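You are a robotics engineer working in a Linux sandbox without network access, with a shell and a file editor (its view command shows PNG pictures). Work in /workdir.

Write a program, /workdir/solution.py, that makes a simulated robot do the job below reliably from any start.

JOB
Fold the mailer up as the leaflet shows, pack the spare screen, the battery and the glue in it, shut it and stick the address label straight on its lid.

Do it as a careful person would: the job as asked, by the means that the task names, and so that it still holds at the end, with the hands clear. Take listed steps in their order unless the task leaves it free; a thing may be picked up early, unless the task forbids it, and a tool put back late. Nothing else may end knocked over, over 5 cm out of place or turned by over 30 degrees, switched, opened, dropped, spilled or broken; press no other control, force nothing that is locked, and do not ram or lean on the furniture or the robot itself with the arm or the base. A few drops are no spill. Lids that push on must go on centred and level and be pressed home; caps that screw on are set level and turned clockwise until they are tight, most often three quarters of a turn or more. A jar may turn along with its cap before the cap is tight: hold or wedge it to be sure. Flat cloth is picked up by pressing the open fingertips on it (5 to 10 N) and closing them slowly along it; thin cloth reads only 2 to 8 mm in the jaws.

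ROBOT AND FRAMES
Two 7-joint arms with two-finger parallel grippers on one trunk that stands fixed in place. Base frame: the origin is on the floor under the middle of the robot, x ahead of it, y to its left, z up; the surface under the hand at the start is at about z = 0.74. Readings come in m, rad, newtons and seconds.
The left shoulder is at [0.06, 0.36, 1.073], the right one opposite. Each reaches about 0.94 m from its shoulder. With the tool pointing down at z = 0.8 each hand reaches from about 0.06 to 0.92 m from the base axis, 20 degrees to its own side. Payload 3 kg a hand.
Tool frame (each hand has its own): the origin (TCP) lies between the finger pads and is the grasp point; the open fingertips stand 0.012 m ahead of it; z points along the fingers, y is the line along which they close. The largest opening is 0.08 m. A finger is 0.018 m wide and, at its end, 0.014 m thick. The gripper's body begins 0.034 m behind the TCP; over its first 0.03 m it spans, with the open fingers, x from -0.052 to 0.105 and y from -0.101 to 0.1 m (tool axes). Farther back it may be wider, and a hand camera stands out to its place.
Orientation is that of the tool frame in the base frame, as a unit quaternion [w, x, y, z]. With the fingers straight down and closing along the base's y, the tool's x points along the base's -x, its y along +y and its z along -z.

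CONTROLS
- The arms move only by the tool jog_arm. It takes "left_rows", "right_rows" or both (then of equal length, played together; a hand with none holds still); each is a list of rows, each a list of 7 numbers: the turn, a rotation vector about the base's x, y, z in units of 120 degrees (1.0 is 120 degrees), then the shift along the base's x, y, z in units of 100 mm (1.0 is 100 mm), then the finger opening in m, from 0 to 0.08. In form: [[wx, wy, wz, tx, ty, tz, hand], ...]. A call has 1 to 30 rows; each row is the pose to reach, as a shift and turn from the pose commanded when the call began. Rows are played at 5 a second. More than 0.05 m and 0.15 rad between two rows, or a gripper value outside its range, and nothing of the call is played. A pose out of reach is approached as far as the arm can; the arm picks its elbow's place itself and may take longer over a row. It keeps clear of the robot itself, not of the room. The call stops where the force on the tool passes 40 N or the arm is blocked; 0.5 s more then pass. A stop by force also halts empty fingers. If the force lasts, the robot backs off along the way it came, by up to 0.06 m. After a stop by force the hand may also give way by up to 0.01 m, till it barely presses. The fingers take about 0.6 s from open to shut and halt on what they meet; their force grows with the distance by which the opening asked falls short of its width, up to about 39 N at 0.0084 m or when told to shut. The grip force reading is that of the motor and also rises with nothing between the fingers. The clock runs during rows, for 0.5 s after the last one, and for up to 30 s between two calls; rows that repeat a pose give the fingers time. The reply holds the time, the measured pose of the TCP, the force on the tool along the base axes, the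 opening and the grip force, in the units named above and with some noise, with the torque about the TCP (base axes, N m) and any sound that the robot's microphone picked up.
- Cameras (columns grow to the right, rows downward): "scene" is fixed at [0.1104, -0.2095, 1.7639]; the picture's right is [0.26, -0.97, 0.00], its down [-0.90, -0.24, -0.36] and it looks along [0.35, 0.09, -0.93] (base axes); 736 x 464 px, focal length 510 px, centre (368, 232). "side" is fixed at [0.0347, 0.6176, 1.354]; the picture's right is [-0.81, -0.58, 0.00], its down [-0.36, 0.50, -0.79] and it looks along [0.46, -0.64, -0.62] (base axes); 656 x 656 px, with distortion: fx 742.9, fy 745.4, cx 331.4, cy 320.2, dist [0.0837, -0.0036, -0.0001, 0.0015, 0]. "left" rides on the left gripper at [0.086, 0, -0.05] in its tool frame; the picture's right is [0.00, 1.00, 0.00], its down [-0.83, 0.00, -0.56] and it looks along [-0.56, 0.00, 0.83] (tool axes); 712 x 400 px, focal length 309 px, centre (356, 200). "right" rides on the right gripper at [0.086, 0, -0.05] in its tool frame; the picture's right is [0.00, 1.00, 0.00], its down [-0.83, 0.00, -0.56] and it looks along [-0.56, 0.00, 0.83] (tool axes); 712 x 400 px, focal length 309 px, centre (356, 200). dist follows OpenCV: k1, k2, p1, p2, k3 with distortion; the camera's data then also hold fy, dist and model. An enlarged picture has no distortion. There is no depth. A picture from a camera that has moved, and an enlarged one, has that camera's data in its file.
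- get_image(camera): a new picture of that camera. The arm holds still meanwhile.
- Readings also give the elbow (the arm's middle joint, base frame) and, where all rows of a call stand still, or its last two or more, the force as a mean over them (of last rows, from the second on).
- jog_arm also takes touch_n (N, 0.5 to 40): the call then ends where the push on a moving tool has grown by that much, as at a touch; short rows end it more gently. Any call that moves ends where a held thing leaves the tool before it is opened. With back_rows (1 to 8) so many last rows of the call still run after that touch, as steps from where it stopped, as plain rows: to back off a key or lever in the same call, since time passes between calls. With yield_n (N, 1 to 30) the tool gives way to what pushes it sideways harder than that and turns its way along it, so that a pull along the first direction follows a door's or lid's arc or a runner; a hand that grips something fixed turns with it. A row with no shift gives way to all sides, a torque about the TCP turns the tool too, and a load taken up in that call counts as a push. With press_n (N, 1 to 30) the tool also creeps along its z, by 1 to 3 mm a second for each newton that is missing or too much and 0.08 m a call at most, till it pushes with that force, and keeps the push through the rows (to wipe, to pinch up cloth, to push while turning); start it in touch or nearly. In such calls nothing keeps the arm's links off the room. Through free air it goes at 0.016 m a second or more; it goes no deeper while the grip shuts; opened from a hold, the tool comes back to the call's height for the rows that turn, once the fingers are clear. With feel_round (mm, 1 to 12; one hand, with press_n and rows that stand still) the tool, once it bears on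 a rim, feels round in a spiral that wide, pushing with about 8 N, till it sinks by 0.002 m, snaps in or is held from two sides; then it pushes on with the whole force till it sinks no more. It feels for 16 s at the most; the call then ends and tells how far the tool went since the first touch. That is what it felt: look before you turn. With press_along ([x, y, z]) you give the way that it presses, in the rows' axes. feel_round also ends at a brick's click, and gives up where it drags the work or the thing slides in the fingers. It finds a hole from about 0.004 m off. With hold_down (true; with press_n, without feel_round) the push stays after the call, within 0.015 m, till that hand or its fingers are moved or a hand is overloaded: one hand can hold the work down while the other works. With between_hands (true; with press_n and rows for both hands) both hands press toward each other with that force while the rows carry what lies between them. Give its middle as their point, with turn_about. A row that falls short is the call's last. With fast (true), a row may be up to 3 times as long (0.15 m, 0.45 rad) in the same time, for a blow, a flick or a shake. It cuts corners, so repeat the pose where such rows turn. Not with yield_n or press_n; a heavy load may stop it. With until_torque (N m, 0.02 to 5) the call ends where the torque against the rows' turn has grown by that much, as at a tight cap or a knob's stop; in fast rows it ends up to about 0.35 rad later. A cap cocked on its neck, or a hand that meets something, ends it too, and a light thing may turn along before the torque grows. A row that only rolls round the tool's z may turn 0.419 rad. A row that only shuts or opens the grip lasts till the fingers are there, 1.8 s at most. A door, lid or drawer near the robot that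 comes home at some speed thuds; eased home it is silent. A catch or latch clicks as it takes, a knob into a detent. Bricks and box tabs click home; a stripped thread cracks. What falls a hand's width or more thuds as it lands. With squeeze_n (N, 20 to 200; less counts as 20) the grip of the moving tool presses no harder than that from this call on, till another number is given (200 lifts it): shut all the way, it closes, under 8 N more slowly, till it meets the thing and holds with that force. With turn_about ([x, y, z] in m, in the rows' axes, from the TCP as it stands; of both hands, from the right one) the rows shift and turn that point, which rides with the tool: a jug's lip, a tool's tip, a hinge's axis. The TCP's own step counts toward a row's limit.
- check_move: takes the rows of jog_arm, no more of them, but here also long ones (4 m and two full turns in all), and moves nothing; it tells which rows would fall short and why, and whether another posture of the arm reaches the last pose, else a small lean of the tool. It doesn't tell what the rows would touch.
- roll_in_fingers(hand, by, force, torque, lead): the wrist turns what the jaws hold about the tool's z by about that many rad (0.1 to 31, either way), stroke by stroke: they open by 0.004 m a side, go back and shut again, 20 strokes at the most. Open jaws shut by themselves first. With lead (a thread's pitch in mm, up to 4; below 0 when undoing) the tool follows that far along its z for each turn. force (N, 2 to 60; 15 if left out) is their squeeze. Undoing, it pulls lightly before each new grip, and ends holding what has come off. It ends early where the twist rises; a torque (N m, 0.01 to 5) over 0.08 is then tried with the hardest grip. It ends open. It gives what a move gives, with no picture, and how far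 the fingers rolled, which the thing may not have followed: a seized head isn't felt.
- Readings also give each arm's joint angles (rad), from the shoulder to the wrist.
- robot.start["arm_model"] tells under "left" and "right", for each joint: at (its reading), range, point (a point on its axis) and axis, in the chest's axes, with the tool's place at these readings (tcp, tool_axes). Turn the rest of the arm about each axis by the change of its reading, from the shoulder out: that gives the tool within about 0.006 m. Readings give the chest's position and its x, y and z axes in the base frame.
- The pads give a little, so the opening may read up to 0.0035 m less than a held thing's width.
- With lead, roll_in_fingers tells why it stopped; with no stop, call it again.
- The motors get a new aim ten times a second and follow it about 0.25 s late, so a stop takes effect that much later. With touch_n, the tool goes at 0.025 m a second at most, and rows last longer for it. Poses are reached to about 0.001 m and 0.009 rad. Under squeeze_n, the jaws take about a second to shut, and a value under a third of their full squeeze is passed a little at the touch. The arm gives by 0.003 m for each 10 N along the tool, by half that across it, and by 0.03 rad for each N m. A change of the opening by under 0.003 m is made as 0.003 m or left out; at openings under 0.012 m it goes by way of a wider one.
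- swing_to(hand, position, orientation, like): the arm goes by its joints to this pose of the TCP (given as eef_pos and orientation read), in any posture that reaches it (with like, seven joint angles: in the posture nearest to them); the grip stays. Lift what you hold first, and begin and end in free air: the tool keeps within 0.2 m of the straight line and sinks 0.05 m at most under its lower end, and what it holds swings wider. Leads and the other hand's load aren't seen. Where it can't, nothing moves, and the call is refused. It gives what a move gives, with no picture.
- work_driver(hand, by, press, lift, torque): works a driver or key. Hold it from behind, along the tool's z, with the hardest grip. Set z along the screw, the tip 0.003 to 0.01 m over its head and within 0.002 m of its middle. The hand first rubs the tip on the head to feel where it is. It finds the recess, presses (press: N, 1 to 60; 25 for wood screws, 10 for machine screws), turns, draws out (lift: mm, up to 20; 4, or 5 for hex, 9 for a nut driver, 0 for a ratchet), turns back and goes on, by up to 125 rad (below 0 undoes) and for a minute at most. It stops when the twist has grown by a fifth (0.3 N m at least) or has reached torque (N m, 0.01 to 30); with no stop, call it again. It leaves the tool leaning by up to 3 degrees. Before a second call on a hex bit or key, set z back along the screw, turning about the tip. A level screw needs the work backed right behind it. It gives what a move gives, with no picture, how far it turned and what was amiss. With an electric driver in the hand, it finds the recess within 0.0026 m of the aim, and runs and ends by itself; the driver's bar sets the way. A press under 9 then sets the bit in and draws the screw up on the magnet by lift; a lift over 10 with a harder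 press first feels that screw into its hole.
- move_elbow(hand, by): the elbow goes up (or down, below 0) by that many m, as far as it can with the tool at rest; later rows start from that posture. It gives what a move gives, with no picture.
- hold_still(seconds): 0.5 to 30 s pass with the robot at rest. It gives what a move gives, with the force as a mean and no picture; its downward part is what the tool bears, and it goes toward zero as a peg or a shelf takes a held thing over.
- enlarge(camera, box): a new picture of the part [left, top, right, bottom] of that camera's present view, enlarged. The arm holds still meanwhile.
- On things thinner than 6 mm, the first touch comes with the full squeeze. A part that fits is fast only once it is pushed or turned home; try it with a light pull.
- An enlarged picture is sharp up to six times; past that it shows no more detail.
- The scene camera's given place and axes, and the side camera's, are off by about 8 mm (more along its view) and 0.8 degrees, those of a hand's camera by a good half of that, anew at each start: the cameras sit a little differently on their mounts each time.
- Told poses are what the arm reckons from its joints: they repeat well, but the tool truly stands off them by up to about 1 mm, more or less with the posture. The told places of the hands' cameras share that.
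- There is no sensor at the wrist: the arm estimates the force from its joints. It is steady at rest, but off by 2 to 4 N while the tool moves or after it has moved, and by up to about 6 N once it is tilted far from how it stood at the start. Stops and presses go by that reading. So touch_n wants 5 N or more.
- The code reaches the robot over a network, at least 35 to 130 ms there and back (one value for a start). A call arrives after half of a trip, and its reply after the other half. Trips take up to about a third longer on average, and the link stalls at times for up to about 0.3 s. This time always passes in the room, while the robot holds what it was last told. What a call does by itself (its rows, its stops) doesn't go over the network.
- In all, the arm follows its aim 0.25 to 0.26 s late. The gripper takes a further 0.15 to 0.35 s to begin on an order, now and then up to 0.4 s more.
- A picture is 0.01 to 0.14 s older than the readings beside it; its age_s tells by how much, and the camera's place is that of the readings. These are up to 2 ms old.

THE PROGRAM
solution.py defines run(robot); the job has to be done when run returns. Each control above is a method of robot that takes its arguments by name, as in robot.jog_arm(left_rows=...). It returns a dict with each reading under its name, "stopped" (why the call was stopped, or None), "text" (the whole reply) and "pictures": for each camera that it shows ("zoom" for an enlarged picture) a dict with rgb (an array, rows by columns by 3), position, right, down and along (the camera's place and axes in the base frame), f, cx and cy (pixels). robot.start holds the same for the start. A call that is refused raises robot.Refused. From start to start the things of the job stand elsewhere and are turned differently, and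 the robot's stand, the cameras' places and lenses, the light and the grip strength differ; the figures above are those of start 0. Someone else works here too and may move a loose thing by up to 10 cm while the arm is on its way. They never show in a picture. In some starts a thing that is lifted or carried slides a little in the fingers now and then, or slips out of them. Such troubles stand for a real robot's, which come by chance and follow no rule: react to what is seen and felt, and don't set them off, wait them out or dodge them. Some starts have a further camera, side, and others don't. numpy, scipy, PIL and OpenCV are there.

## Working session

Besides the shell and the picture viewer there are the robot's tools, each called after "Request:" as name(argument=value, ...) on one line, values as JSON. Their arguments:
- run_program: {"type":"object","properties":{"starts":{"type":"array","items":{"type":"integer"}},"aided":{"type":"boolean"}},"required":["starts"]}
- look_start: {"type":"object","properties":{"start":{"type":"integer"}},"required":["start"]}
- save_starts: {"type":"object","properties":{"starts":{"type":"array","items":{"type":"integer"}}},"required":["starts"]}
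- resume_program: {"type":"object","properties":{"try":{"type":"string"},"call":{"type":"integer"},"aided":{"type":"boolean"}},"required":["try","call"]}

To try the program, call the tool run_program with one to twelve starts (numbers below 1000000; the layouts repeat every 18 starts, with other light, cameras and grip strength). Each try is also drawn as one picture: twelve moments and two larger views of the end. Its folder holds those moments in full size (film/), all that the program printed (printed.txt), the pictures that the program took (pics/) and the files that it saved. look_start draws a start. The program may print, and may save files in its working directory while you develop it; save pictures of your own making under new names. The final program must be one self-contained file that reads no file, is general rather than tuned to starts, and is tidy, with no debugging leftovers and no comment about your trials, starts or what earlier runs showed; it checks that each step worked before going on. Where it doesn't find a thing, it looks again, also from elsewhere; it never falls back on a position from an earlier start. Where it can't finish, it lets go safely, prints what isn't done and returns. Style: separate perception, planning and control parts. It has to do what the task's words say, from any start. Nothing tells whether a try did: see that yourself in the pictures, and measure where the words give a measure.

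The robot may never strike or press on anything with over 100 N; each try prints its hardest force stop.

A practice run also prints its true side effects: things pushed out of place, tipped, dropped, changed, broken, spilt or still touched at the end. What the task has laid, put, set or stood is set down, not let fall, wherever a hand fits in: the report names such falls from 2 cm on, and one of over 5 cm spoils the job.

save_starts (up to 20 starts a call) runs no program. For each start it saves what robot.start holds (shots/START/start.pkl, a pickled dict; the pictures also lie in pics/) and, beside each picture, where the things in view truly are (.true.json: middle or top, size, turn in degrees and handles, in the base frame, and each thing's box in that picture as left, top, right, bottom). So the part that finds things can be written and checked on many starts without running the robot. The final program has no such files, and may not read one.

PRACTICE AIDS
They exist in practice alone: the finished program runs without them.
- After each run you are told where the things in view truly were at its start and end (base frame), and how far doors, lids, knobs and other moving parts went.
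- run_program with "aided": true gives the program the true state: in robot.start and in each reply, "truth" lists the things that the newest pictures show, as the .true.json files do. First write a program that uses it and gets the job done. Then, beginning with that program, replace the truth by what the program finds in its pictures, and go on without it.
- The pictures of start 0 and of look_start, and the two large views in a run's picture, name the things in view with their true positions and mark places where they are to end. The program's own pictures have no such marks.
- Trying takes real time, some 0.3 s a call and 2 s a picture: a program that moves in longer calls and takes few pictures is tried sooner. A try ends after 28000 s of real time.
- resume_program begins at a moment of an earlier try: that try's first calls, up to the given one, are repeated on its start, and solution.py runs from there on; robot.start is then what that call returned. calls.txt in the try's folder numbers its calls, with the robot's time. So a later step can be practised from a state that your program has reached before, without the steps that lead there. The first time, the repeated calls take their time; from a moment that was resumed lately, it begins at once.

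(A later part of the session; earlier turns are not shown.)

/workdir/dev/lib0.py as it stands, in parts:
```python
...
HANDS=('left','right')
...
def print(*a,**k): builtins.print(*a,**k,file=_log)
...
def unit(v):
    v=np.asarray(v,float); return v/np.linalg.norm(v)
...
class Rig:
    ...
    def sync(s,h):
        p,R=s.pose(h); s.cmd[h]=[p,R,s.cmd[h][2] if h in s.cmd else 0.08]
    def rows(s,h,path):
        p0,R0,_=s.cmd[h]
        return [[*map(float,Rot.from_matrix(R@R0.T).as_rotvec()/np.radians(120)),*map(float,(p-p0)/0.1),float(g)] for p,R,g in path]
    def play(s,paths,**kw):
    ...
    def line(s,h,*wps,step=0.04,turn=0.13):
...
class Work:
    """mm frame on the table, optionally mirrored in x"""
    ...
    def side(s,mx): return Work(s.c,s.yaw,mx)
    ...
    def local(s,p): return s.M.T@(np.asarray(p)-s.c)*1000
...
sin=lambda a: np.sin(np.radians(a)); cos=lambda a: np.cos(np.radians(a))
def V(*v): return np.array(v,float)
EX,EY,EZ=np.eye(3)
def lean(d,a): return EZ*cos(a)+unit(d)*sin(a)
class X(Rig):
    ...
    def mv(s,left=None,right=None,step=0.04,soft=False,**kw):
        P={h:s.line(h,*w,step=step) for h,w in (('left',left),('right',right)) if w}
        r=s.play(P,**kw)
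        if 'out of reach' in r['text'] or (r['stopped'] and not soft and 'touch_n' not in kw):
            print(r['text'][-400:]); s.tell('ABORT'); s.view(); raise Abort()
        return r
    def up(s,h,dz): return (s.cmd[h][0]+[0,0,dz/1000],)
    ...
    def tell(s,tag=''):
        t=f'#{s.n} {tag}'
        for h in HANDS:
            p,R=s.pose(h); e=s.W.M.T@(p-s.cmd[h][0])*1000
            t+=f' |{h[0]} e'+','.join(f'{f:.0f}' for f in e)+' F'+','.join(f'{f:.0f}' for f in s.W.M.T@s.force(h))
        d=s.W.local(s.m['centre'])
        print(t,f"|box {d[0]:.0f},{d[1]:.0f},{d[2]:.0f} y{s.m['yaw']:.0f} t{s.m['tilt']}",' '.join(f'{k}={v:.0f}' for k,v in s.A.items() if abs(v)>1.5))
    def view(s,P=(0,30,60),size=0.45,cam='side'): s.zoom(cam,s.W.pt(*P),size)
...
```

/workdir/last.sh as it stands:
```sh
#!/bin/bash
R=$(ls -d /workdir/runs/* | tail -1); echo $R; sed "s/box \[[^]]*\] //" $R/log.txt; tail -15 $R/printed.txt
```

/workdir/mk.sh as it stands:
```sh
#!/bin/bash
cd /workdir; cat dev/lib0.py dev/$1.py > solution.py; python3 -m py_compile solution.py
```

Request:
resume_program(try="030_start14", call=12, aided=true)

```text
start 14: the program ran to its end; ended at 21 s after 24 calls; force stops 0; side effects: none; picture: runs/031_start14/film.png
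truly, at the start (base frame, m): mailer middle [0.449, 0.106, 0.741], turned -86.0 degrees; spare screen middle [0.583, 0.398, 0.748], turned -55.0 degrees; mailer inside top [0.453, 0.106, 0.743], turned -86.0 degrees; battery middle [0.48, 0.523, 0.748], turned -6.0 degrees; glue middle [0.7, 0.265, 0.749], turned -145.0 degrees; address label middle [0.588, -0.326, 0.815], turned -82.0 degrees; mailer left inner wall middle [0.435, 0.297, 0.741], turned to -0.0 degrees (shut 90.0, open 0.0); label feeder middle [0.628, -0.32, 0.777], turned -82.0 degrees; mailer right lid wing middle [0.616, 0.017, 0.741], turned to 0.0 degrees (shut 90.0, open 0.0); mailer left wall top middle [0.437, 0.262, 0.741], turned to -0.0 degrees (shut 90.0, open 0.0); mailer right back ear middle [0.536, 0.005, 0.741], turned to 0.0 degrees (shut 90.0, open 0.0); mailer left outer wall middle [0.44, 0.226, 0.741], turned to -0.0 degrees (shut 90.0, open 0.0); mailer right inner wall middle [0.463, -0.086, 0.741], turned to -0.0 degrees (shut 90.0, open 0.0); mailer left back ear middle [0.521, 0.217, 0.741], turned to 0.0 degrees (shut 90.0, open 0.0); mailer right wall top middle [0.46, -0.051, 0.741], turned to -0.0 degrees (shut 90.0, open 0.0); mailer right outer wall middle [0.457, -0.015, 0.741], turned to -0.0 degrees (shut 90.0, open 0.0)
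truly, at the end (base frame, m): mailer middle [0.451, 0.072, 0.742], turned -86.0 degrees; spare screen middle [0.583, 0.398, 0.748], turned -55.0 degrees; mailer inside top [0.455, 0.073, 0.743], turned -86.0 degrees; battery middle [0.48, 0.523, 0.748], turned -6.0 degrees; glue middle [0.7, 0.265, 0.749], turned -145.0 degrees; address label middle [0.588, -0.326, 0.815], turned -82.0 degrees; mailer left inner wall middle [0.438, 0.264, 0.742], turned to 0.0 degrees (shut 90.0, open 0.0); mailer left wall top middle [0.44, 0.229, 0.742], turned to 0.0 degrees (shut 90.0, open 0.0); mailer left outer wall middle [0.443, 0.193, 0.742], turned to 0.0 degrees (shut 90.0, open 0.0); mailer left back ear middle [0.523, 0.184, 0.742], turned to 0.2 degrees (shut 90.0, open 0.0); mailer right inner wall middle [0.464, -0.119, 0.742], turned to -0.0 degrees (shut 90.0, open 0.0); mailer left front ear middle [0.364, 0.173, 0.742], turned to 0.0 degrees (shut 90.0, open 0.0); mailer left lid wing middle [0.604, 0.184, 0.742], turned to 0.1 degrees (shut 90.0, open 0.0); label feeder middle [0.628, -0.32, 0.777], turned -82.0 degrees; mailer right wall top middle [0.462, -0.084, 0.742], turned to 0.0 degrees (shut 90.0, open 0.0); mailer back wall middle [0.532, 0.078, 0.742], turned to 0.0 degrees (shut 90.0, open 0.0)
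truly, parts that move: mailer left inner wall turns from 90 (shut) to 0 (open) degrees: -0 at the start, -0 to -0 on the way, 0 at the end; mailer right lid wing turns from 90 (shut) to 0 (open) degrees: 0 at the start, 0 to 0 on the way, 0 at the end; mailer left wall top turns from 90 (shut) to 0 (open) degrees: -0 at the start, -0 to -0 on the way, 0 at the end; mailer right back ear turns from 90 (shut) to 0 (open) degrees: 0 at the start, 0 to 0.2 on the way, 0.2 at the end; mailer left outer wall turns from 90 (shut) to 0 (open) degrees: -0 at the start, -0 to 0.1 on the way, 0 at the end; mailer right inner wall turns from 90 (shut) to 0 (open) degrees: -0 at the start, -0 to -0 on the way, -0 at the end; mailer left back ear turns from 90 (shut) to 0 (open) degrees: 0 at the start, 0 to 0.2 on the way, 0.2 at the end; mailer right wall top turns from 90 (shut) to 0 (open) degrees: -0 at the start, -0 to -0 on the way, 0 at the end
```

```bash
cd /workdir && ./last.sh
```

```text
/workdir/runs/031_start14
every row is in reach
every row is in reach
every row is in reach
(0, 'out') (0, 'out') 140 every row is in reach
(0, 'out') (0, 'out') 110 every row is in reach
(0, 'out') (0, 'out') 80 every row is in reach
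(0, 'out') (0, 'out') 50 every row is in reach
(0, 'front') (0, 'front') 140 every row is in reach
(0, 'front') (0, 'front') 110 every row is in reach
(0, 'front') (0, 'front') 80 every row is in reach
(0, 'front') (0, 'front') 50 every row is in reach
(15, 'out') (15, 'out') 140 every row is in reach
(15, 'out') (15, 'out') 110 every row is in reach
(15, 'out') (15, 'out') 80 every row is in reach
(15, 'out') (15, 'out') 50 every row is in reach
(30, 'out') (30, 'out') 140 every row is in reach
(30, 'out') (30, 'out') 110 every row is in reach
(30, 'out') (30, 'out') 80 every row is in reach
(30, 'out') (30, 'out') 50 every row is in reach
(45, 'out') (0, 'front') 140 every row is in reach
(45, 'out') (0, 'front') 110 every row is in reach
(45, 'out') (0, 'front') 80 every row is in reach
(45, 'out') (0, 'front') 50 every row is in reach
```

```bash
cd /workdir && cat > dev/x2.py <<'EOF'
def main(robot):
    g=X(robot,14); W=Work((0.47,0.0),np.radians(-90)); g.W=W
    Z=120; data=[]
    def pose(s,x,a,mode,op=0,y=0,b=0):
        S=W.side(s); up=lean(EX,a)
        if b: up=unit(up+EY*np.tan(np.radians(b))*up[2])
        cam={'out':EX,'in':-EX,'front':-EY,'back':EY}[mode]
        return S.pose((x,y,Z),up,cam,op)
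    def probe(l,r,xl=15,xr=15):
        g.mv(left=[pose(-1,210,*l)],right=[pose(1,210,*r)])
        if xr>15: g.mv(right=[pose(1,xr,*r)])
        rr=g.play({'left':g.line('left',pose(-1,xl,*l),step=0.008),'right':g.line('right',pose(1,xr,*r),step=0.008)})
        o=[]
        for h in HANDS:
            p,R=g.pose(h); o.append((W.local(p+R[:,2]*0.012).round(),round(np.degrees(np.linalg.norm(Rot.from_matrix(R@g.cmd[h][1].T).as_rotvec())))))
            g.sync(h)
        print(l,r,o,rr['stopped'],rr['left_elbow'],rr['right_elbow']); data.append({k:v for k,v in rr.items() if k!='truth'})
        g.mv(left=[pose(-1,210,*l)],right=[pose(1,210,*r)])
    for l,r in (((0,'front'),(0,'front')),((20,'front'),(20,'front')),((0,'out'),(0,'out')),((15,'out'),(15,'out')),((30,'out'),(30,'out')),((30,'in'),(30,'in')),((45,'in'),(45,'in'))): probe(l,r)
    for l,r in (((45,'in'),(0,'front')),((30,'out'),(0,'front')),((45,'out'),(0,'front')),((45,'front'),(0,'front')),((60,'out'),(0,'front'))): probe(l,r,-30,50)
    pickle.dump(data,open('near.pkl','wb'))
EOF
./mk.sh x2
```

```text
(no output)
```

Request:
resume_program(try="030_start14", call=12)

```text
start 14: the program crashed; ended at 17 s after 0 calls; force stops 0; side effects: none; picture: runs/032_start14/film.png
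truly, at the start (base frame, m): mailer middle [0.449, 0.106, 0.741], turned -86.0 degrees; spare screen middle [0.583, 0.398, 0.748], turned -55.0 degrees; mailer inside top [0.453, 0.106, 0.743], turned -86.0 degrees; battery middle [0.48, 0.523, 0.748], turned -6.0 degrees; glue middle [0.7, 0.265, 0.749], turned -145.0 degrees; address label middle [0.588, -0.326, 0.815], turned -82.0 degrees; mailer left inner wall middle [0.435, 0.297, 0.741], turned to -0.0 degrees (shut 90.0, open 0.0); label feeder middle [0.628, -0.32, 0.777], turned -82.0 degrees; mailer right lid wing middle [0.616, 0.017, 0.741], turned to 0.0 degrees (shut 90.0, open 0.0); mailer left wall top middle [0.437, 0.262, 0.741], turned to -0.0 degrees (shut 90.0, open 0.0); mailer right back ear middle [0.536, 0.005, 0.741], turned to 0.0 degrees (shut 90.0, open 0.0); mailer left outer wall middle [0.44, 0.226, 0.741], turned to -0.0 degrees (shut 90.0, open 0.0); mailer right inner wall middle [0.463, -0.086, 0.741], turned to -0.0 degrees (shut 90.0, open 0.0); mailer left back ear middle [0.521, 0.217, 0.741], turned to 0.0 degrees (shut 90.0, open 0.0); mailer right wall top middle [0.46, -0.051, 0.741], turned to -0.0 degrees (shut 90.0, open 0.0); mailer right outer wall middle [0.457, -0.015, 0.741], turned to -0.0 degrees (shut 90.0, open 0.0)
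truly, at the end (base frame, m): mailer middle [0.451, 0.072, 0.742], turned -86.0 degrees; spare screen middle [0.583, 0.398, 0.748], turned -55.0 degrees; mailer inside top [0.455, 0.073, 0.743], turned -86.0 degrees; battery middle [0.48, 0.523, 0.748], turned -6.0 degrees; glue middle [0.7, 0.265, 0.749], turned -145.0 degrees; address label middle [0.588, -0.326, 0.815], turned -82.0 degrees; mailer back wall middle [0.532, 0.078, 0.742], turned to 0.0 degrees (shut 90.0, open 0.0); mailer right back ear middle [0.538, -0.028, 0.742], turned to 0.2 degrees (shut 90.0, open 0.0); mailer right outer wall middle [0.459, -0.048, 0.742], turned to 0.0 degrees (shut 90.0, open 0.0); mailer lid middle [0.612, 0.083, 0.742], turned to -0.0 degrees (shut 90.0, open 0.0); mailer front wall middle [0.37, 0.067, 0.742], turned to 0.1 degrees (shut 90.0, open 0.0); mailer left back ear middle [0.523, 0.184, 0.742], turned to 0.2 degrees (shut 90.0, open 0.0); mailer right wall top middle [0.462, -0.084, 0.742], turned to 0.0 degrees (shut 90.0, open 0.0); mailer right lid wing middle [0.618, -0.017, 0.742], turned to 0.0 degrees (shut 90.0, open 0.0); mailer right front ear middle [0.378, -0.039, 0.742], turned to 0.2 degrees (shut 90.0, open 0.0); mailer left outer wall middle [0.443, 0.193, 0.742], turned to 0.0 degrees (shut 90.0, open 0.0)
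truly, parts that move: mailer left inner wall turns from 90 (shut) to 0 (open) degrees: -0 at the start, -0 to -0 on the way, -0 at the end; mailer right lid wing turns from 90 (shut) to 0 (open) degrees: 0 at the start, 0 to 0 on the way, 0 at the end; mailer left wall top turns from 90 (shut) to 0 (open) degrees: -0 at the start, -0 to -0 on the way, -0 at the end; mailer right back ear turns from 90 (shut) to 0 (open) degrees: 0 at the start, 0 to 0.2 on the way, 0.2 at the end; mailer left outer wall turns from 90 (shut) to 0 (open) degrees: -0 at the start, -0 to -0 on the way, 0 at the end; mailer right inner wall turns from 90 (shut) to 0 (open) degrees: -0 at the start, -0 to -0 on the way, -0 at the end; mailer left back ear turns from 90 (shut) to 0 (open) degrees: 0 at the start, 0 to 0.2 on the way, 0.2 at the end; mailer right wall top turns from 90 (shut) to 0 (open) degrees: -0 at the start, -0 to -0 on the way, 0 at the end
Traceback (most recent call last):
  File "solution.py", line 138, in run
    try: main(robot)
         ~~~~^^^^^^^
  File "solution.py", line 141, in main
    g=X(robot,14); W=Work((0.47,0.0),np.radians(-90)); g.W=W
  File "solution.py", line 108, in __init__
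    super().__init__(robot); s.cams=pickle.load(open(f'/workdir/shots/{start}/start.pkl','rb'))['pictures']; s.A={}; s.seen(s.last); s.locate()
                                                                                                                                     ~~~~~~~~^^
  File "solution.py", line 120, in locate
    s.W=Work(s.m['centre'],np.radians(s.m['yaw'])); return s.W
             ^^^
AttributeError: 'X' object has no attribute 'm'. Did you mean: 'mv'?
```

```bash
cd /workdir && ./last.sh
```

```text
/workdir/runs/032_start14
  File "<frozen runpy>", line 88, in _run_code
  File "solution.py", line 138, in run
    try: main(robot)
         ~~~~^^^^^^^
  File "solution.py", line 141, in main
    g=X(robot,14); W=Work((0.47,0.0),np.radians(-90)); g.W=W
  File "solution.py", line 108, in __init__
    super().__init__(robot); s.cams=pickle.load(open(f'/workdir/shots/{start}/start.pkl','rb'))['pictures']; s.A={}; s.seen(s.last); s.locate()
                                                                                                                                     ~~~~~~~~^^
  File "solution.py", line 120, in locate
    s.W=Work(s.m['centre'],np.radians(s.m['yaw'])); return s.W
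             ^^^
AttributeError: 'X' object has no attribute 'm'. Did you mean: 'mv'?
```

Request:
resume_program(try="030_start14", call=12, aided=true)

```text
start 14: the program ran to its end; ended at 67 s after 17 calls; force stops 3, the hardest at 60 N; side effects: none; picture: runs/033_start14/film.png
truly, at the start (base frame, m): mailer middle [0.449, 0.106, 0.741], turned -86.0 degrees; spare screen middle [0.583, 0.398, 0.748], turned -55.0 degrees; mailer inside top [0.453, 0.106, 0.743], turned -86.0 degrees; battery middle [0.48, 0.523, 0.748], turned -6.0 degrees; glue middle [0.7, 0.265, 0.749], turned -145.0 degrees; address label middle [0.588, -0.326, 0.815], turned -82.0 degrees; mailer left inner wall middle [0.435, 0.297, 0.741], turned to -0.0 degrees (shut 90.0, open 0.0); label feeder middle [0.628, -0.32, 0.777], turned -82.0 degrees; mailer right lid wing middle [0.616, 0.017, 0.741], turned to 0.0 degrees (shut 90.0, open 0.0); mailer left wall top middle [0.437, 0.262, 0.741], turned to -0.0 degrees (shut 90.0, open 0.0); mailer right back ear middle [0.536, 0.005, 0.741], turned to 0.0 degrees (shut 90.0, open 0.0); mailer left outer wall middle [0.44, 0.226, 0.741], turned to -0.0 degrees (shut 90.0, open 0.0); mailer right inner wall middle [0.463, -0.086, 0.741], turned to -0.0 degrees (shut 90.0, open 0.0); mailer left back ear middle [0.521, 0.217, 0.741], turned to 0.0 degrees (shut 90.0, open 0.0); mailer right wall top middle [0.46, -0.051, 0.741], turned to -0.0 degrees (shut 90.0, open 0.0); mailer right outer wall middle [0.457, -0.015, 0.741], turned to -0.0 degrees (shut 90.0, open 0.0)
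truly, at the end (base frame, m): mailer middle [0.451, 0.072, 0.742], turned -86.0 degrees; spare screen middle [0.583, 0.398, 0.748], turned -55.0 degrees; mailer inside top [0.455, 0.073, 0.743], turned -86.0 degrees; battery middle [0.48, 0.523, 0.748], turned -6.0 degrees; glue middle [0.7, 0.265, 0.749], turned -145.0 degrees; address label middle [0.588, -0.326, 0.815], turned -82.0 degrees; mailer left wall top middle [0.44, 0.229, 0.742], turned to 0.0 degrees (shut 90.0, open 0.0); mailer left outer wall middle [0.443, 0.193, 0.742], turned to 0.0 degrees (shut 90.0, open 0.0); mailer left inner wall middle [0.438, 0.264, 0.742], turned to 0.0 degrees (shut 90.0, open 0.0); mailer left back ear middle [0.523, 0.184, 0.742], turned to 0.2 degrees (shut 90.0, open 0.0); mailer right inner wall middle [0.464, -0.119, 0.742], turned to -0.0 degrees (shut 90.0, open 0.0); mailer left front ear middle [0.364, 0.173, 0.742], turned to 0.0 degrees (shut 90.0, open 0.0); mailer right wall top middle [0.462, -0.084, 0.742], turned to 0.0 degrees (shut 90.0, open 0.0); mailer left lid wing middle [0.604, 0.184, 0.742], turned to 0.1 degrees (shut 90.0, open 0.0); mailer back wall middle [0.532, 0.078, 0.742], turned to 0.0 degrees (shut 90.0, open 0.0); mailer right outer wall middle [0.459, -0.048, 0.742], turned to 0.0 degrees (shut 90.0, open 0.0)
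truly, parts that move: mailer left inner wall turns from 90 (shut) to 0 (open) degrees: -0 at the start, -0 to -0 on the way, 0 at the end; mailer right lid wing turns from 90 (shut) to 0 (open) degrees: 0 at the start, 0 to 0 on the way, 0 at the end; mailer left wall top turns from 90 (shut) to 0 (open) degrees: -0 at the start, -0 to -0 on the way, 0 at the end; mailer right back ear turns from 90 (shut) to 0 (open) degrees: 0 at the start, 0 to 0.2 on the way, 0.2 at the end; mailer left outer wall turns from 90 (shut) to 0 (open) degrees: -0 at the start, -0 to -0 on the way, 0 at the end; mailer right inner wall turns from 90 (shut) to 0 (open) degrees: -0 at the start, -0 to -0 on the way, -0 at the end; mailer left back ear turns from 90 (shut) to 0 (open) degrees: 0 at the start, 0 to 0.2 on the way, 0.2 at the end; mailer right wall top turns from 90 (shut) to 0 (open) degrees: -0 at the start, -0 to -0 on the way, 0 at the end
```

```bash
cd /workdir && ./last.sh
```

```text
/workdir/runs/033_start14
STOP 2 stopped in row 18 (right hand): the force on the tool passed its limit at 60 N (the readings are from after the stop) (hand on the other arm); the commanded pose is now the measured one
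(0, 'front') (0, 'front') [(array([-94.,   4., 117.]), 0), (array([ 94.,   4., 117.]), 0)] stopped in row 18 (right hand): the force on the tool passed its limit at 60 N (the readings are from after the stop) (hand on the other arm); the commanded pose is now the measured one [0.1909, 0.3121, 1.368] [0.1831, -0.298, 1.369]
STOP 5 stopped in row 21 (left hand): the force on the tool passed its limit at 56 N (the readings are from after the stop) (hand on the other arm); the commanded pose is now the measured one
(20, 'front') (20, 'front') [(array([-70.,   4., 121.]), 0), (array([ 74.,   5., 122.]), 0)] stopped in row 21 (left hand): the force on the tool passed its limit at 56 N (the readings are from after the stop) (hand on the other arm); the commanded pose is now the measured one [0.2431, 0.404, 1.3398] [0.184, -0.2979, 1.3689]
STOP 8 stopped in row 22 (left hand): the arm was blocked (hand on the other arm); the commanded pose is now the measured one
(0, 'out') (0, 'out') [(array([-52.,   1., 119.]), 0), (array([ 51.,   1., 120.]), 0)] stopped in row 22 (left hand): the arm was blocked (hand on the other arm); the commanded pose is now the measured one [0.2661, 0.3901, 1.3251] [0.1948, -0.2861, 1.361]
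STOP 11 stopped in row 25 (right hand): the force on the tool passed its limit at 51 N (the readings are from after the stop) (hand on the other arm); the commanded pose is now the measured one
(15, 'out') (15, 'out') [(array([-31.,   4., 118.]), 0), (array([ 33.,   4., 118.]), 0)] stopped in row 25 (right hand): the force on the tool passed its limit at 51 N (the readings are from after the stop) (hand on the other arm); the commanded pose is now the measured one [0.2801, 0.4209, 1.3059] [0.1998, -0.2901, 1.36]
(30, 'out') (30, 'out') [(array([-18.,   1., 121.]), 1), (array([ 17.,  -0., 120.]), 1)] None [0.291, 0.4391, 1.2901] [0.2052, -0.29, 1.3572]
d as far as the arm can: row 25 (row 25: joint 2, 7 at its end (1 is at the shoulder); short by 0.001 m and 0.087 rad)
left joints allow a turn about the tool's z of: [6.109, -1.047]
right joints allow a turn about the tool's z of: [5.76, 0.0]
chest position: [0.0001, -0.0001, 1.0729]
chest axes: [[1.0, -0.0001, 0.0], [0.0001, 1.0, 0.0002], [0.0, -0.0002, 1.0]]
stops so far: 4, the hardest at 60 N
#16 ABORT |l e2,-1,-0 F-1,-1,2 |r e-2,-1,1 F1,-2,-0 |box -72,-19,2 y-86 t0 
```

```bash
cd /workdir && cat > dev/x2.py <<'EOF'
def main(robot):
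    g=X(robot,14); W=Work((0.47,0.0),np.radians(-90)); g.W=W
    Z=120; data=[]
    def pose(s,x,a,mode,op=0,y=0,b=0):
        S=W.side(s); up=lean(EX,a)
        if b: up=unit(up+EY*np.tan(np.radians(b))*up[2])
        cam={'out':EX,'in':-EX,'front':-EY,'back':EY}[mode]
        return S.pose((x,y,Z),up,cam,op)
    def probe(l,r):
        g.mv(left=[pose(-1,250,*l)],right=[pose(1,200,*r)])
        g.mv(right=[pose(1,50,*r)])
        res=[]
        for who,s,q,xs in (('left',-1,l,range(200,-41,-10)),):
            t=robot.check_move(left_rows=g.rows(who,[pose(s,x,*q) for x in xs]))['text']
            print(l,r,[(i+1,x) for i,x in enumerate(xs)][::5],t[:330])
        g.mv(right=[pose(1,200,*r)])
    for l,r in (((0,'front'),(0,'front')),((0,'out'),(0,'out')),((30,'out'),(30,'out')),((30,'out'),(0,'front')),((45,'out'),(0,'front')),((45,'front'),(0,'front')),((60,'out'),(0,'front'))): probe(l,r)
EOF
./mk.sh x2
```

```text
(no output)
```

Request:
resume_program(try="030_start14", call=12, aided=true)

```text
start 14: the program ran to its end; ended at 54 s after 28 calls; force stops 0; side effects: none; picture: runs/034_start14/film.png
truly, at the start (base frame, m): mailer middle [0.449, 0.106, 0.741], turned -86.0 degrees; spare screen middle [0.583, 0.398, 0.748], turned -55.0 degrees; mailer inside top [0.453, 0.106, 0.743], turned -86.0 degrees; battery middle [0.48, 0.523, 0.748], turned -6.0 degrees; glue middle [0.7, 0.265, 0.749], turned -145.0 degrees; address label middle [0.588, -0.326, 0.815], turned -82.0 degrees; mailer left inner wall middle [0.435, 0.297, 0.741], turned to -0.0 degrees (shut 90.0, open 0.0); label feeder middle [0.628, -0.32, 0.777], turned -82.0 degrees; mailer right lid wing middle [0.616, 0.017, 0.741], turned to 0.0 degrees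 (shut 90.0, open 0.0); mailer left wall top middle [0.437, 0.262, 0.741], turned to -0.0 degrees (shut 90.0, open 0.0); mailer right back ear middle [0.536, 0.005, 0.741], turned to 0.0 degrees (shut 90.0, open 0.0); mailer left outer wall middle [0.44, 0.226, 0.741], turned to -0.0 degrees (shut 90.0, open 0.0); mailer right inner wall middle [0.463, -0.086, 0.741], turned to -0.0 degrees (shut 90.0, open 0.0); mailer left back ear middle [0.521, 0.217, 0.741], turned to 0.0 degrees (shut 90.0, open 0.0); mailer right wall top middle [0.46, -0.051, 0.741], turned to -0.0 degrees (shut 90.0, open 0.0); mailer right outer wall middle [0.457, -0.015, 0.741], turned to -0.0 degrees (shut 90.0, open 0.0)
truly, at the end (base frame, m): mailer middle [0.451, 0.072, 0.742], turned -86.0 degrees; spare screen middle [0.583, 0.398, 0.748], turned -55.0 degrees; mailer inside top [0.455, 0.073, 0.743], turned -86.0 degrees; battery middle [0.48, 0.523, 0.748], turned -6.0 degrees; glue middle [0.7, 0.265, 0.749], turned -145.0 degrees; address label middle [0.588, -0.326, 0.815], turned -82.0 degrees; mailer left inner wall middle [0.438, 0.264, 0.742], turned to 0.0 degrees (shut 90.0, open 0.0); mailer left wall top middle [0.44, 0.229, 0.742], turned to 0.0 degrees (shut 90.0, open 0.0); mailer left outer wall middle [0.443, 0.193, 0.742], turned to 0.0 degrees (shut 90.0, open 0.0); mailer right inner wall middle [0.464, -0.119, 0.742], turned to -0.0 degrees (shut 90.0, open 0.0); mailer left back ear middle [0.523, 0.184, 0.742], turned to 0.2 degrees (shut 90.0, open 0.0); mailer right wall top middle [0.462, -0.084, 0.742], turned to 0.0 degrees (shut 90.0, open 0.0); mailer left front ear middle [0.364, 0.173, 0.742], turned to 0.0 degrees (shut 90.0, open 0.0); mailer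 left lid wing middle [0.604, 0.184, 0.742], turned to 0.1 degrees (shut 90.0, open 0.0); mailer right outer wall middle [0.459, -0.048, 0.742], turned to 0.0 degrees (shut 90.0, open 0.0); label feeder middle [0.628, -0.32, 0.777], turned -82.0 degrees
truly, parts that move: mailer left inner wall turns from 90 (shut) to 0 (open) degrees: -0 at the start, -0 to -0 on the way, 0 at the end; mailer right lid wing turns from 90 (shut) to 0 (open) degrees: 0 at the start, 0 to 0 on the way, 0 at the end; mailer left wall top turns from 90 (shut) to 0 (open) degrees: -0 at the start, -0 to -0 on the way, 0 at the end; mailer right back ear turns from 90 (shut) to 0 (open) degrees: 0 at the start, 0 to 0.2 on the way, 0.2 at the end; mailer left outer wall turns from 90 (shut) to 0 (open) degrees: -0 at the start, -0 to -0 on the way, 0 at the end; mailer right inner wall turns from 90 (shut) to 0 (open) degrees: -0 at the start, -0 to -0 on the way, -0 at the end; mailer left back ear turns from 90 (shut) to 0 (open) degrees: 0 at the start, 0 to 0.2 on the way, 0.2 at the end; mailer right wall top turns from 90 (shut) to 0 (open) degrees: -0 at the start, -0 to -0 on the way, 0 at the end
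```

```bash
cd /workdir && ./last.sh
```

```text
/workdir/runs/034_start14
(0, 'front') (0, 'front') [(1, 200), (6, 150), (11, 100), (16, 50), (21, 0)] left hand would fall short: row 16, 17, 18, 19, 20, 21, 22, 23, 24, 25 (row 16: the arm would meet the other arm; short by 0.009 m and 0.0 rad; no clear posture reaches the last pose from here)
(0, 'out') (0, 'out') [(1, 200), (6, 150), (11, 100), (16, 50), (21, 0)] left hand would fall short: row 16, 17, 18, 19, 20, 21, 22, 23, 24, 25 (row 16: the arm would meet the other arm; short by 0.004 m and 0.0 rad; no clear posture reaches the last pose from here; it does with the tool turned by [-0.524, 0.0, 0.0] rad about the base axes)
(30, 'out') (30, 'out') [(1, 200), (6, 150), (11, 100), (16, 50), (21, 0)] every row is in reach
(30, 'out') (0, 'front') [(1, 200), (6, 150), (11, 100), (16, 50), (21, 0)] every row is in reach
(45, 'out') (0, 'front') [(1, 200), (6, 150), (11, 100), (16, 50), (21, 0)] every row is in reach
(45, 'front') (0, 'front') [(1, 200), (6, 150), (11, 100), (16, 50), (21, 0)] every row is in reach
(60, 'out') (0, 'front') [(1, 200), (6, 150), (11, 100), (16, 50), (21, 0)] every row is in reach
```

```bash
cd /workdir && cat >> dev/lib0.py <<'EOF'
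def jaw(S,x,y,z,a,op,finger='outer',edge='pad',out=EX,cam=-EY):
    """closing along `out`, leaning outward by a; (x,y,z) is the lower edge of one finger"""
    up=lean(out,a); u=unit(out)*cos(a)-EZ*sin(a)
    d=(op/2+(13.3 if edge=='back' else 0))*(1 if finger=='outer' else -1)
    return S.pose(V(x,y,z)-u*d,up,cam,op)
EOF
cat > dev/x3.py <<'EOF'
def tip(t,k=0.45): return (88.4+64.7*cos(t)+7*cos((1+k)*t)+63*cos((1+2*k)*t), 1.5+64.7*sin(t)+7*sin((1+k)*t)+63*sin((1+2*k)*t))
def main(robot):
    g=X(robot,14); W=g.W; L,R=W.side(-1),W.side(1); Y=-24
    def both(f,**k): g.mv(left=f(L),right=f(R),**k)
    both(lambda S:[jaw(S,235,Y,120,2.5,80),jaw(S,231,Y,8,2.5,80)])
    both(lambda S:[jaw(S,229,Y,0.6,2.5,80),jaw(S,219.5,Y,0.6,2.5,80)],step=0.003); g.tell('preload')
    for ts in ((0.6,1.5),(3,5),(8,12),(16,20),(25,30),(35,38)):
        def f(S):
            o=[]
            for t in ts:
                x,z=tip(t); o.append(jaw(S,x-max(0,3.5-t/3),Y,z-1-min(11,max(0,z-10)*0.35),2.5,80))
            return o
        both(f); g.tell(ts)
    g.view()
    both(lambda S:[jaw(S,215,Y,75,2.5,80),jaw(S,235,Y,75,2.5,80),jaw(S,250,Y,110,2.5,80)],step=0.02); g.tell('released')
EOF
./mk.sh x3
```

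```text
(no output)
```

Request:
resume_program(try="030_start14", call=12, aided=true)

```text
start 14: the program ran to its end; ended at 29 s after 10 calls; force stops 0; side effects: none; picture: runs/035_start14/film.png
truly, at the start (base frame, m): mailer middle [0.449, 0.106, 0.741], turned -86.0 degrees; spare screen middle [0.583, 0.398, 0.748], turned -55.0 degrees; mailer inside top [0.453, 0.106, 0.743], turned -86.0 degrees; battery middle [0.48, 0.523, 0.748], turned -6.0 degrees; glue middle [0.7, 0.265, 0.749], turned -145.0 degrees; address label middle [0.588, -0.326, 0.815], turned -82.0 degrees; mailer left inner wall middle [0.435, 0.297, 0.741], turned to -0.0 degrees (shut 90.0, open 0.0); label feeder middle [0.628, -0.32, 0.777], turned -82.0 degrees; mailer right lid wing middle [0.616, 0.017, 0.741], turned to 0.0 degrees (shut 90.0, open 0.0); mailer left wall top middle [0.437, 0.262, 0.741], turned to -0.0 degrees (shut 90.0, open 0.0); mailer right back ear middle [0.536, 0.005, 0.741], turned to 0.0 degrees (shut 90.0, open 0.0); mailer left outer wall middle [0.44, 0.226, 0.741], turned to -0.0 degrees (shut 90.0, open 0.0); mailer right inner wall middle [0.463, -0.086, 0.741], turned to -0.0 degrees (shut 90.0, open 0.0); mailer left back ear middle [0.521, 0.217, 0.741], turned to 0.0 degrees (shut 90.0, open 0.0); mailer right wall top middle [0.46, -0.051, 0.741], turned to -0.0 degrees (shut 90.0, open 0.0); mailer right outer wall middle [0.457, -0.015, 0.741], turned to -0.0 degrees (shut 90.0, open 0.0)
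truly, at the end (base frame, m): mailer middle [0.45, 0.075, 0.742], turned -87.0 degrees; spare screen middle [0.583, 0.398, 0.748], turned -55.0 degrees; mailer inside top [0.454, 0.075, 0.743], turned -87.0 degrees; battery middle [0.48, 0.523, 0.748], turned -6.0 degrees; glue middle [0.7, 0.265, 0.749], turned -145.0 degrees; address label middle [0.588, -0.326, 0.815], turned -82.0 degrees; mailer left inner wall middle [0.439, 0.266, 0.742], turned to -0.8 degrees (shut 90.0, open 0.0); mailer right inner wall middle [0.461, -0.117, 0.742], turned to -0.8 degrees (shut 90.0, open 0.0); mailer left wall top middle [0.441, 0.231, 0.742], turned to 0.3 degrees (shut 90.0, open 0.0); mailer right wall top middle [0.459, -0.082, 0.742], turned to -0.4 degrees (shut 90.0, open 0.0); mailer left outer wall middle [0.443, 0.195, 0.742], turned to 0.5 degrees (shut 90.0, open 0.0); mailer right outer wall middle [0.457, -0.046, 0.742], turned to 0.6 degrees (shut 90.0, open 0.0); mailer left front ear middle [0.364, 0.176, 0.742], turned to 0.1 degrees (shut 90.0, open 0.0); mailer right front ear middle [0.377, -0.036, 0.742], turned to 0.2 degrees (shut 90.0, open 0.0); mailer left back ear middle [0.524, 0.185, 0.742], turned to 0.3 degrees (shut 90.0, open 0.0); mailer right back ear middle [0.536, -0.027, 0.742], turned to 0.2 degrees (shut 90.0, open 0.0)
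truly, parts that move: mailer left inner wall turns from 90 (shut) to 0 (open) degrees: -0 at the start, -0.8 to 9.2 on the way, -0.8 at the end; mailer right lid wing turns from 90 (shut) to 0 (open) degrees: 0 at the start, 0 to 0 on the way, 0 at the end; mailer left wall top turns from 90 (shut) to 0 (open) degrees: -0 at the start, -0 to 9.5 on the way, 0.3 at the end; mailer right back ear turns from 90 (shut) to 0 (open) degrees: 0 at the start, 0 to 0.2 on the way, 0.2 at the end; mailer left outer wall turns from 90 (shut) to 0 (open) degrees: -0 at the start, -0 to 3.5 on the way, 0.5 at the end; mailer right inner wall turns from 90 (shut) to 0 (open) degrees: -0 at the start, -0.8 to 8.8 on the way, -0.8 at the end; mailer left back ear turns from 90 (shut) to 0 (open) degrees: 0 at the start, 0 to 0.3 on the way, 0.3 at the end; mailer right wall top turns from 90 (shut) to 0 (open) degrees: -0 at the start, -0.4 to 9 on the way, -0.4 at the end
```

```bash
cd /workdir && ./last.sh
```

```text
/workdir/runs/035_start14
#2 preload |l e-3,-1,0 F-11,1,2 |r e3,-0,-0 F9,-2,5 |box -0,-1,2 y-86 t0 
#3 (0.6, 1.5) |l e-2,-0,0 F-8,-1,0 |r e3,-0,-1 F7,-1,1 |box 0,0,1 y-86 t0 
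#4 (3, 5) |l e-1,0,0 F-6,-1,1 |r e2,-0,-1 F7,-1,1 |box 0,0,1 y-86 t0 Row=2 Rtop=3 Low=2 Riw=3 Liw=4 Ltop=4
#5 (8, 12) |l e-2,-1,1 F-6,-1,1 |r e2,-0,-0 F4,-1,2 |box -0,-1,1 y-86 t0 Row=4 Rtop=9 Low=4 Riw=9 Liw=9 Ltop=10
#6 (16, 20) |l e-0,-0,-0 F0,-3,1 |r e0,-1,-0 F2,0,-0 |box -3,-1,2 y-87 t0 
#7 (25, 30) |l e-0,-0,0 F0,-1,1 |r e0,-0,-0 F1,1,2 |box -3,-1,2 y-87 t0 
#8 (35, 38) |l e0,-0,1 F-2,-1,1 |r e0,-0,1 F1,-0,0 |box -3,-1,2 y-87 t0 
#10 released |l e0,0,-0 F-0,-0,1 |r e1,-0,-0 F0,-0,0 |box -3,-1,2 y-87 t0 
```

```bash
cd /workdir && cat > dev/x3.py <<'EOF'
def tip(t,k=0.45): return (88.4+64.7*cos(t)+7*cos((1+k)*t)+63*cos((1+2*k)*t), 1.5+64.7*sin(t)+7*sin((1+k)*t)+63*sin((1+2*k)*t))
def main(robot):
    g=X(robot,14); W=g.W; L,R=W.side(-1),W.side(1); Y=-10
    def both(f,**k): g.mv(left=f(L),right=f(R),**k)
    both(lambda S:[jaw(S,235,Y,120,2.5,80),jaw(S,231,Y,8,2.5,80)])
    both(lambda S:[jaw(S,229,Y,0.5,2.5,80),jaw(S,218,Y,0.5,2.5,80)],step=0.003); g.tell('preload')
    arc=lambda S,t,pre: jaw(S,156.5+(66.5-pre)*cos(t),Y,0.5+(66.5-pre)*sin(t),2.5,80)
    for ts in ((3,7,11),(16,21),(26,31),(36,41),(46,51)):
        both(lambda S:[arc(S,t,5.5) for t in ts]); g.tell(ts)
    both(lambda S:[arc(S,45,0),arc(S,35,-3),arc(S,20,-5),arc(S,5,-7),arc(S,0,-7)],step=0.02); g.tell('released')
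    both(lambda S:[jaw(S,220,Y,0.6,2.5,80)],step=0.003); g.tell('again')
    for ts in ((6,9,12),(16,20),(25,30),(35,38)):
        def f(S):
            o=[]
            for t in ts:
                x,z=tip(t); o.append(jaw(S,x-2,Y,z-12,2.5,80))
            return o
        both(f); g.tell(ts)
    g.view()
    both(lambda S:[jaw(S,215,Y,65,2.5,80),jaw(S,235,Y,65,2.5,80),jaw(S,250,Y,110,2.5,80)],step=0.02); g.tell('released')
EOF
./mk.sh x3
```

```text
(no output)
```

Request:
resume_program(try="030_start14", call=12, aided=true)

```text
start 14: the program ran to its end; ended at 35 s after 15 calls; force stops 0; side effects: none; picture: runs/036_start14/film.png
truly, at the start (base frame, m): mailer middle [0.449, 0.106, 0.741], turned -86.0 degrees; spare screen middle [0.583, 0.398, 0.748], turned -55.0 degrees; mailer inside top [0.453, 0.106, 0.743], turned -86.0 degrees; battery middle [0.48, 0.523, 0.748], turned -6.0 degrees; glue middle [0.7, 0.265, 0.749], turned -145.0 degrees; address label middle [0.588, -0.326, 0.815], turned -82.0 degrees; mailer left inner wall middle [0.435, 0.297, 0.741], turned to -0.0 degrees (shut 90.0, open 0.0); label feeder middle [0.628, -0.32, 0.777], turned -82.0 degrees; mailer right lid wing middle [0.616, 0.017, 0.741], turned to 0.0 degrees (shut 90.0, open 0.0); mailer left wall top middle [0.437, 0.262, 0.741], turned to -0.0 degrees (shut 90.0, open 0.0); mailer right back ear middle [0.536, 0.005, 0.741], turned to 0.0 degrees (shut 90.0, open 0.0); mailer left outer wall middle [0.44, 0.226, 0.741], turned to -0.0 degrees (shut 90.0, open 0.0); mailer right inner wall middle [0.463, -0.086, 0.741], turned to -0.0 degrees (shut 90.0, open 0.0); mailer left back ear middle [0.521, 0.217, 0.741], turned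 to 0.0 degrees (shut 90.0, open 0.0); mailer right wall top middle [0.46, -0.051, 0.741], turned to -0.0 degrees (shut 90.0, open 0.0); mailer right outer wall middle [0.457, -0.015, 0.741], turned to -0.0 degrees (shut 90.0, open 0.0)
truly, at the end (base frame, m): mailer middle [0.447, 0.076, 0.742], turned -87.0 degrees; spare screen middle [0.583, 0.398, 0.748], turned -55.0 degrees; mailer inside top [0.451, 0.076, 0.743], turned -87.0 degrees; battery middle [0.48, 0.523, 0.748], turned -6.0 degrees; glue middle [0.7, 0.265, 0.749], turned -145.0 degrees; address label middle [0.588, -0.326, 0.815], turned -82.0 degrees; mailer left inner wall middle [0.436, 0.262, 0.768], turned to 22.7 degrees (shut 90.0, open 0.0); mailer right inner wall middle [0.458, -0.111, 0.762], turned to 23.2 degrees (shut 90.0, open 0.0); mailer left wall top middle [0.438, 0.232, 0.751], turned to 0.8 degrees (shut 90.0, open 0.0); mailer right wall top middle [0.456, -0.08, 0.747], turned to 0.5 degrees (shut 90.0, open 0.0); mailer left outer wall middle [0.44, 0.197, 0.746], turned to 7.7 degrees (shut 90.0, open 0.0); mailer right outer wall middle [0.454, -0.045, 0.744], turned to 4.5 degrees (shut 90.0, open 0.0); mailer left front ear middle [0.361, 0.178, 0.742], turned to 0.0 degrees (shut 90.0, open 0.0); mailer right front ear middle [0.374, -0.035, 0.742], turned to 1.4 degrees (shut 90.0, open 0.0); mailer left back ear middle [0.521, 0.187, 0.742], turned to 0.2 degrees (shut 90.0, open 0.0); mailer right back ear middle [0.533, -0.025, 0.742], turned to 1.4 degrees (shut 90.0, open 0.0)
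truly, parts that move: mailer left inner wall turns from 90 (shut) to 0 (open) degrees: -0 at the start, -0 to 52.1 on the way, 22.7 at the end; mailer right lid wing turns from 90 (shut) to 0 (open) degrees: 0 at the start, 0 to 0 on the way, 0 at the end; mailer left wall top turns from 90 (shut) to 0 (open) degrees: -0 at the start, -0 to 11.3 on the way, 0.8 at the end; mailer right back ear turns from 90 (shut) to 0 (open) degrees: 0 at the start, 0 to 1.4 on the way, 1.4 at the end; mailer left outer wall turns from 90 (shut) to 0 (open) degrees: -0 at the start, -0.1 to 26.8 on the way, 7.7 at the end; mailer right inner wall turns from 90 (shut) to 0 (open) degrees: -0 at the start, -0.1 to 52.9 on the way, 23.2 at the end; mailer left back ear turns from 90 (shut) to 0 (open) degrees: 0 at the start, 0 to 0.2 on the way, 0.2 at the end; mailer right wall top turns from 90 (shut) to 0 (open) degrees: -0 at the start, -0 to 11.6 on the way, 0.5 at the end
```

```bash
cd /workdir && ./last.sh
```

```text
/workdir/runs/036_start14
#2 preload |l e-7,-0,0 F-21,1,3 |r e8,0,-0 F21,1,5 |box 0,0,1 y-86 t0 
#3 (3, 7, 11) |l e-7,-0,0 F-21,-1,4 |r e8,0,-1 F21,-2,3 |box 1,-0,1 y-86 t0 Rtop=4 Riw=5 Liw=6 Ltop=4
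#4 (16, 21) |l e-7,-0,2 F-22,-3,7 |r e8,0,1 F23,-2,6 |box 1,-0,2 y-86 t0 Rtop=8 Riw=12 Liw=13 Ltop=8
#5 (26, 31) |l e-6,-0,3 F-21,-3,11 |r e8,0,2 F19,-2,10 |box 1,-0,2 y-86 t0 Rtop=10 Riw=20 Liw=21 Ltop=10
#6 (36, 41) |l e-5,-0,5 F-16,-6,13 |r e6,0,4 F18,-2,13 |box 1,-0,2 y-86 t0 Rtop=4 Riw=39 Liw=39 Ltop=4
#7 (46, 51) |l e-4,-0,5 F-12,-4,14 |r e4,0,5 F15,-2,15 |box 1,-0,2 y-86 t0 Riw=53 Liw=52
#8 released |l e-0,-0,0 F-1,-0,1 |r e0,0,0 F-0,0,-0 |box 0,0,1 y-86 t0 Riw=23 Liw=22
#9 again |l e0,-0,0 F-1,-0,1 |r e0,0,0 F1,1,-1 |box 0,0,1 y-86 t0 Riw=23 Liw=22
#10 (6, 9, 12) |l e-1,-0,-0 F-1,-1,1 |r e0,1,-0 F0,0,-1 |box -2,0,4 y-86 t1 Row=4 Rtop=2 Low=4 Riw=26 Liw=26 Ltop=2
#11 (16, 20) |l e0,-0,0 F-2,-1,-0 |r e1,-0,-0 F2,-1,-1 |box -2,-2,10 y-86 t2 Row=8 Rtop=6 Low=8 Riw=34 Liw=34 Ltop=6
#12 (25, 30) |l e-0,-0,1 F-2,-0,1 |r e1,-0,-0 F1,-0,1 |box -1,-4,16 y-86 t3 Row=13 Rtop=10 Low=14 Riw=46 Liw=44 Ltop=10
#13 (35, 38) |l e-0,-1,0 F-1,-1,-0 |r e1,-0,0 F2,0,2 |box -4,-5,14 y-86 t3 Row=22 Rtop=12 Low=27 Riw=49 Liw=47 Ltop=11
#15 released |l e-0,-1,0 F-1,0,-0 |r e1,0,-0 F-1,1,1 |box -4,-4,2 y-87 t0 Row=4 Low=8 Riw=23 Liw=23
```

```bash
cd /workdir && tail -3 runs/036_start14/calls.txt | cut -c1-150; cat > dev/x4.py <<'EOF'
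def main(robot):
    g=X(robot,14); W=g.W; L,R=W.side(-1),W.side(1); Y=-10
    def both(f,**k): g.mv(left=f(L),right=f(R),**k)
    E=lambda S,x,z,a,op: jaw(S,x,Y,z,a,op,'inner','back')
    both(lambda S:[E(S,250,110,10,0)])
    both(lambda S:[E(S,235,50,19,0),E(S,225,12,19,0)]); g.tell('ready')
    for pts in (((205,20,19,0),(190,40,19,0)),((170,58,19,0),(150,72,19,0)),((125,85,25,10),(100,95,35,25)),((75,97,42,40),(55,95,45,46))):
        both(lambda S:[E(S,*q) for q in pts],step=0.012); g.tell(pts[-1])
    g.view()
    P=lambda S,x,z,a,op: jaw(S,x,Y,z,a,op)
    both(lambda S:[P(S,91,48,42,46)],step=0.012); g.tell('two point')
    g.mv(left=[P(L,93,50,55,50)],step=0.012); g.tell('left back')
    for q in ((91,38,32,42),(90.5,30,20,38),(90.5,26,10,30),(90.5,25,0,22),(90.5,25,0,14),(90.5,25,0,8),(90.5,21,0,8),(90.5,18,0,8),(90.5,15,0,8)):
        g.mv(right=[P(R,*q)],step=0.008); g.tell(q); print('   op',g.last['right_opening'])
    g.view()
    g.mv(right=[P(R,100,25,0,30),P(R,100,120,0,30)]); g.tell('released'); g.view()
EOF
./mk.sh x4
```

```text
25 33.2 s jog_arm
26 33.3 s enlarge
27 35.5 s jog_arm
```

Request:
resume_program(try="036_start14", call=27, aided=true)

```text
start 14: the program ran to its end; ended at 57 s after 21 calls; force stops 0; side effects: order mailer left inner is still touched; picture: runs/037_start14/film.png
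truly, at the start (base frame, m): mailer middle [0.449, 0.106, 0.741], turned -86.0 degrees; spare screen middle [0.583, 0.398, 0.748], turned -55.0 degrees; mailer inside top [0.453, 0.106, 0.743], turned -86.0 degrees; battery middle [0.48, 0.523, 0.748], turned -6.0 degrees; glue middle [0.7, 0.265, 0.749], turned -145.0 degrees; address label middle [0.588, -0.326, 0.815], turned -82.0 degrees; mailer left inner wall middle [0.435, 0.297, 0.741], turned to -0.0 degrees (shut 90.0, open 0.0); label feeder middle [0.628, -0.32, 0.777], turned -82.0 degrees; mailer right lid wing middle [0.616, 0.017, 0.741], turned to 0.0 degrees (shut 90.0, open 0.0); mailer left wall top middle [0.437, 0.262, 0.741], turned to -0.0 degrees (shut 90.0, open 0.0); mailer right back ear middle [0.536, 0.005, 0.741], turned to 0.0 degrees (shut 90.0, open 0.0); mailer left outer wall middle [0.44, 0.226, 0.741], turned to -0.0 degrees (shut 90.0, open 0.0); mailer right inner wall middle [0.463, -0.086, 0.741], turned to -0.0 degrees (shut 90.0, open 0.0); mailer left back ear middle [0.521, 0.217, 0.741], turned to 0.0 degrees (shut 90.0, open 0.0); mailer right wall top middle [0.46, -0.051, 0.741], turned to -0.0 degrees (shut 90.0, open 0.0); mailer right outer wall middle [0.457, -0.015, 0.741], turned to -0.0 degrees (shut 90.0, open 0.0)
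truly, at the end (base frame, m): mailer middle [0.449, 0.079, 0.741], turned -86.0 degrees; spare screen middle [0.583, 0.398, 0.748], turned -55.0 degrees; mailer inside top [0.453, 0.079, 0.743], turned -86.0 degrees; battery middle [0.48, 0.523, 0.748], turned -6.0 degrees; glue middle [0.7, 0.265, 0.749], turned -145.0 degrees; address label middle [0.588, -0.326, 0.815], turned -82.0 degrees; mailer left wall top middle [0.444, 0.158, 0.809], turned to 3.3 degrees (shut 90.0, open 0.0); mailer left inner wall middle [0.445, 0.134, 0.834], turned to 36.1 degrees (shut 90.0, open 0.0); mailer left outer wall middle [0.443, 0.163, 0.774], turned to 97.5 degrees (shut 90.0, open 0.0); mailer right inner wall middle [0.455, -0.031, 0.811], turned to 91.3 degrees (shut 90.0, open 0.0); mailer right wall top middle [0.457, -0.056, 0.792], turned to 11.1 degrees (shut 90.0, open 0.0); mailer left front ear middle [0.362, 0.18, 0.742], turned to 1.0 degrees (shut 90.0, open 0.0); mailer right outer wall middle [0.455, -0.032, 0.765], turned to 46.3 degrees (shut 90.0, open 0.0); mailer left back ear middle [0.522, 0.19, 0.742], turned to 1.0 degrees (shut 90.0, open 0.0); mailer front wall middle [0.368, 0.074, 0.742], turned to 0.1 degrees (shut 90.0, open 0.0); mailer back wall middle [0.53, 0.084, 0.741], turned to -0.0 degrees (shut 90.0, open 0.0)
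truly, parts that move: mailer left inner wall turns from 90 (shut) to 0 (open) degrees: -0 at the start, -0 to 58.7 on the way, 36.1 at the end; mailer right lid wing turns from 90 (shut) to 0 (open) degrees: 0 at the start, 0 to 0 on the way, 0 at the end; mailer left wall top turns from 90 (shut) to 0 (open) degrees: -0 at the start, -0 to 13.3 on the way, 3.3 at the end; mailer right back ear turns from 90 (shut) to 0 (open) degrees: 0 at the start, 0 to 1.4 on the way, 1.3 at the end; mailer left outer wall turns from 90 (shut) to 0 (open) degrees: -0 at the start, -0.1 to 100.3 on the way, 97.5 at the end; mailer right inner wall turns from 90 (shut) to 0 (open) degrees: -0 at the start, -0.1 to 154.6 on the way, 91.3 at the end; mailer left back ear turns from 90 (shut) to 0 (open) degrees: 0 at the start, 0 to 1 on the way, 1 at the end; mailer right wall top turns from 90 (shut) to 0 (open) degrees: -0 at the start, -0 to 25.7 on the way, 11.1 at the end
```

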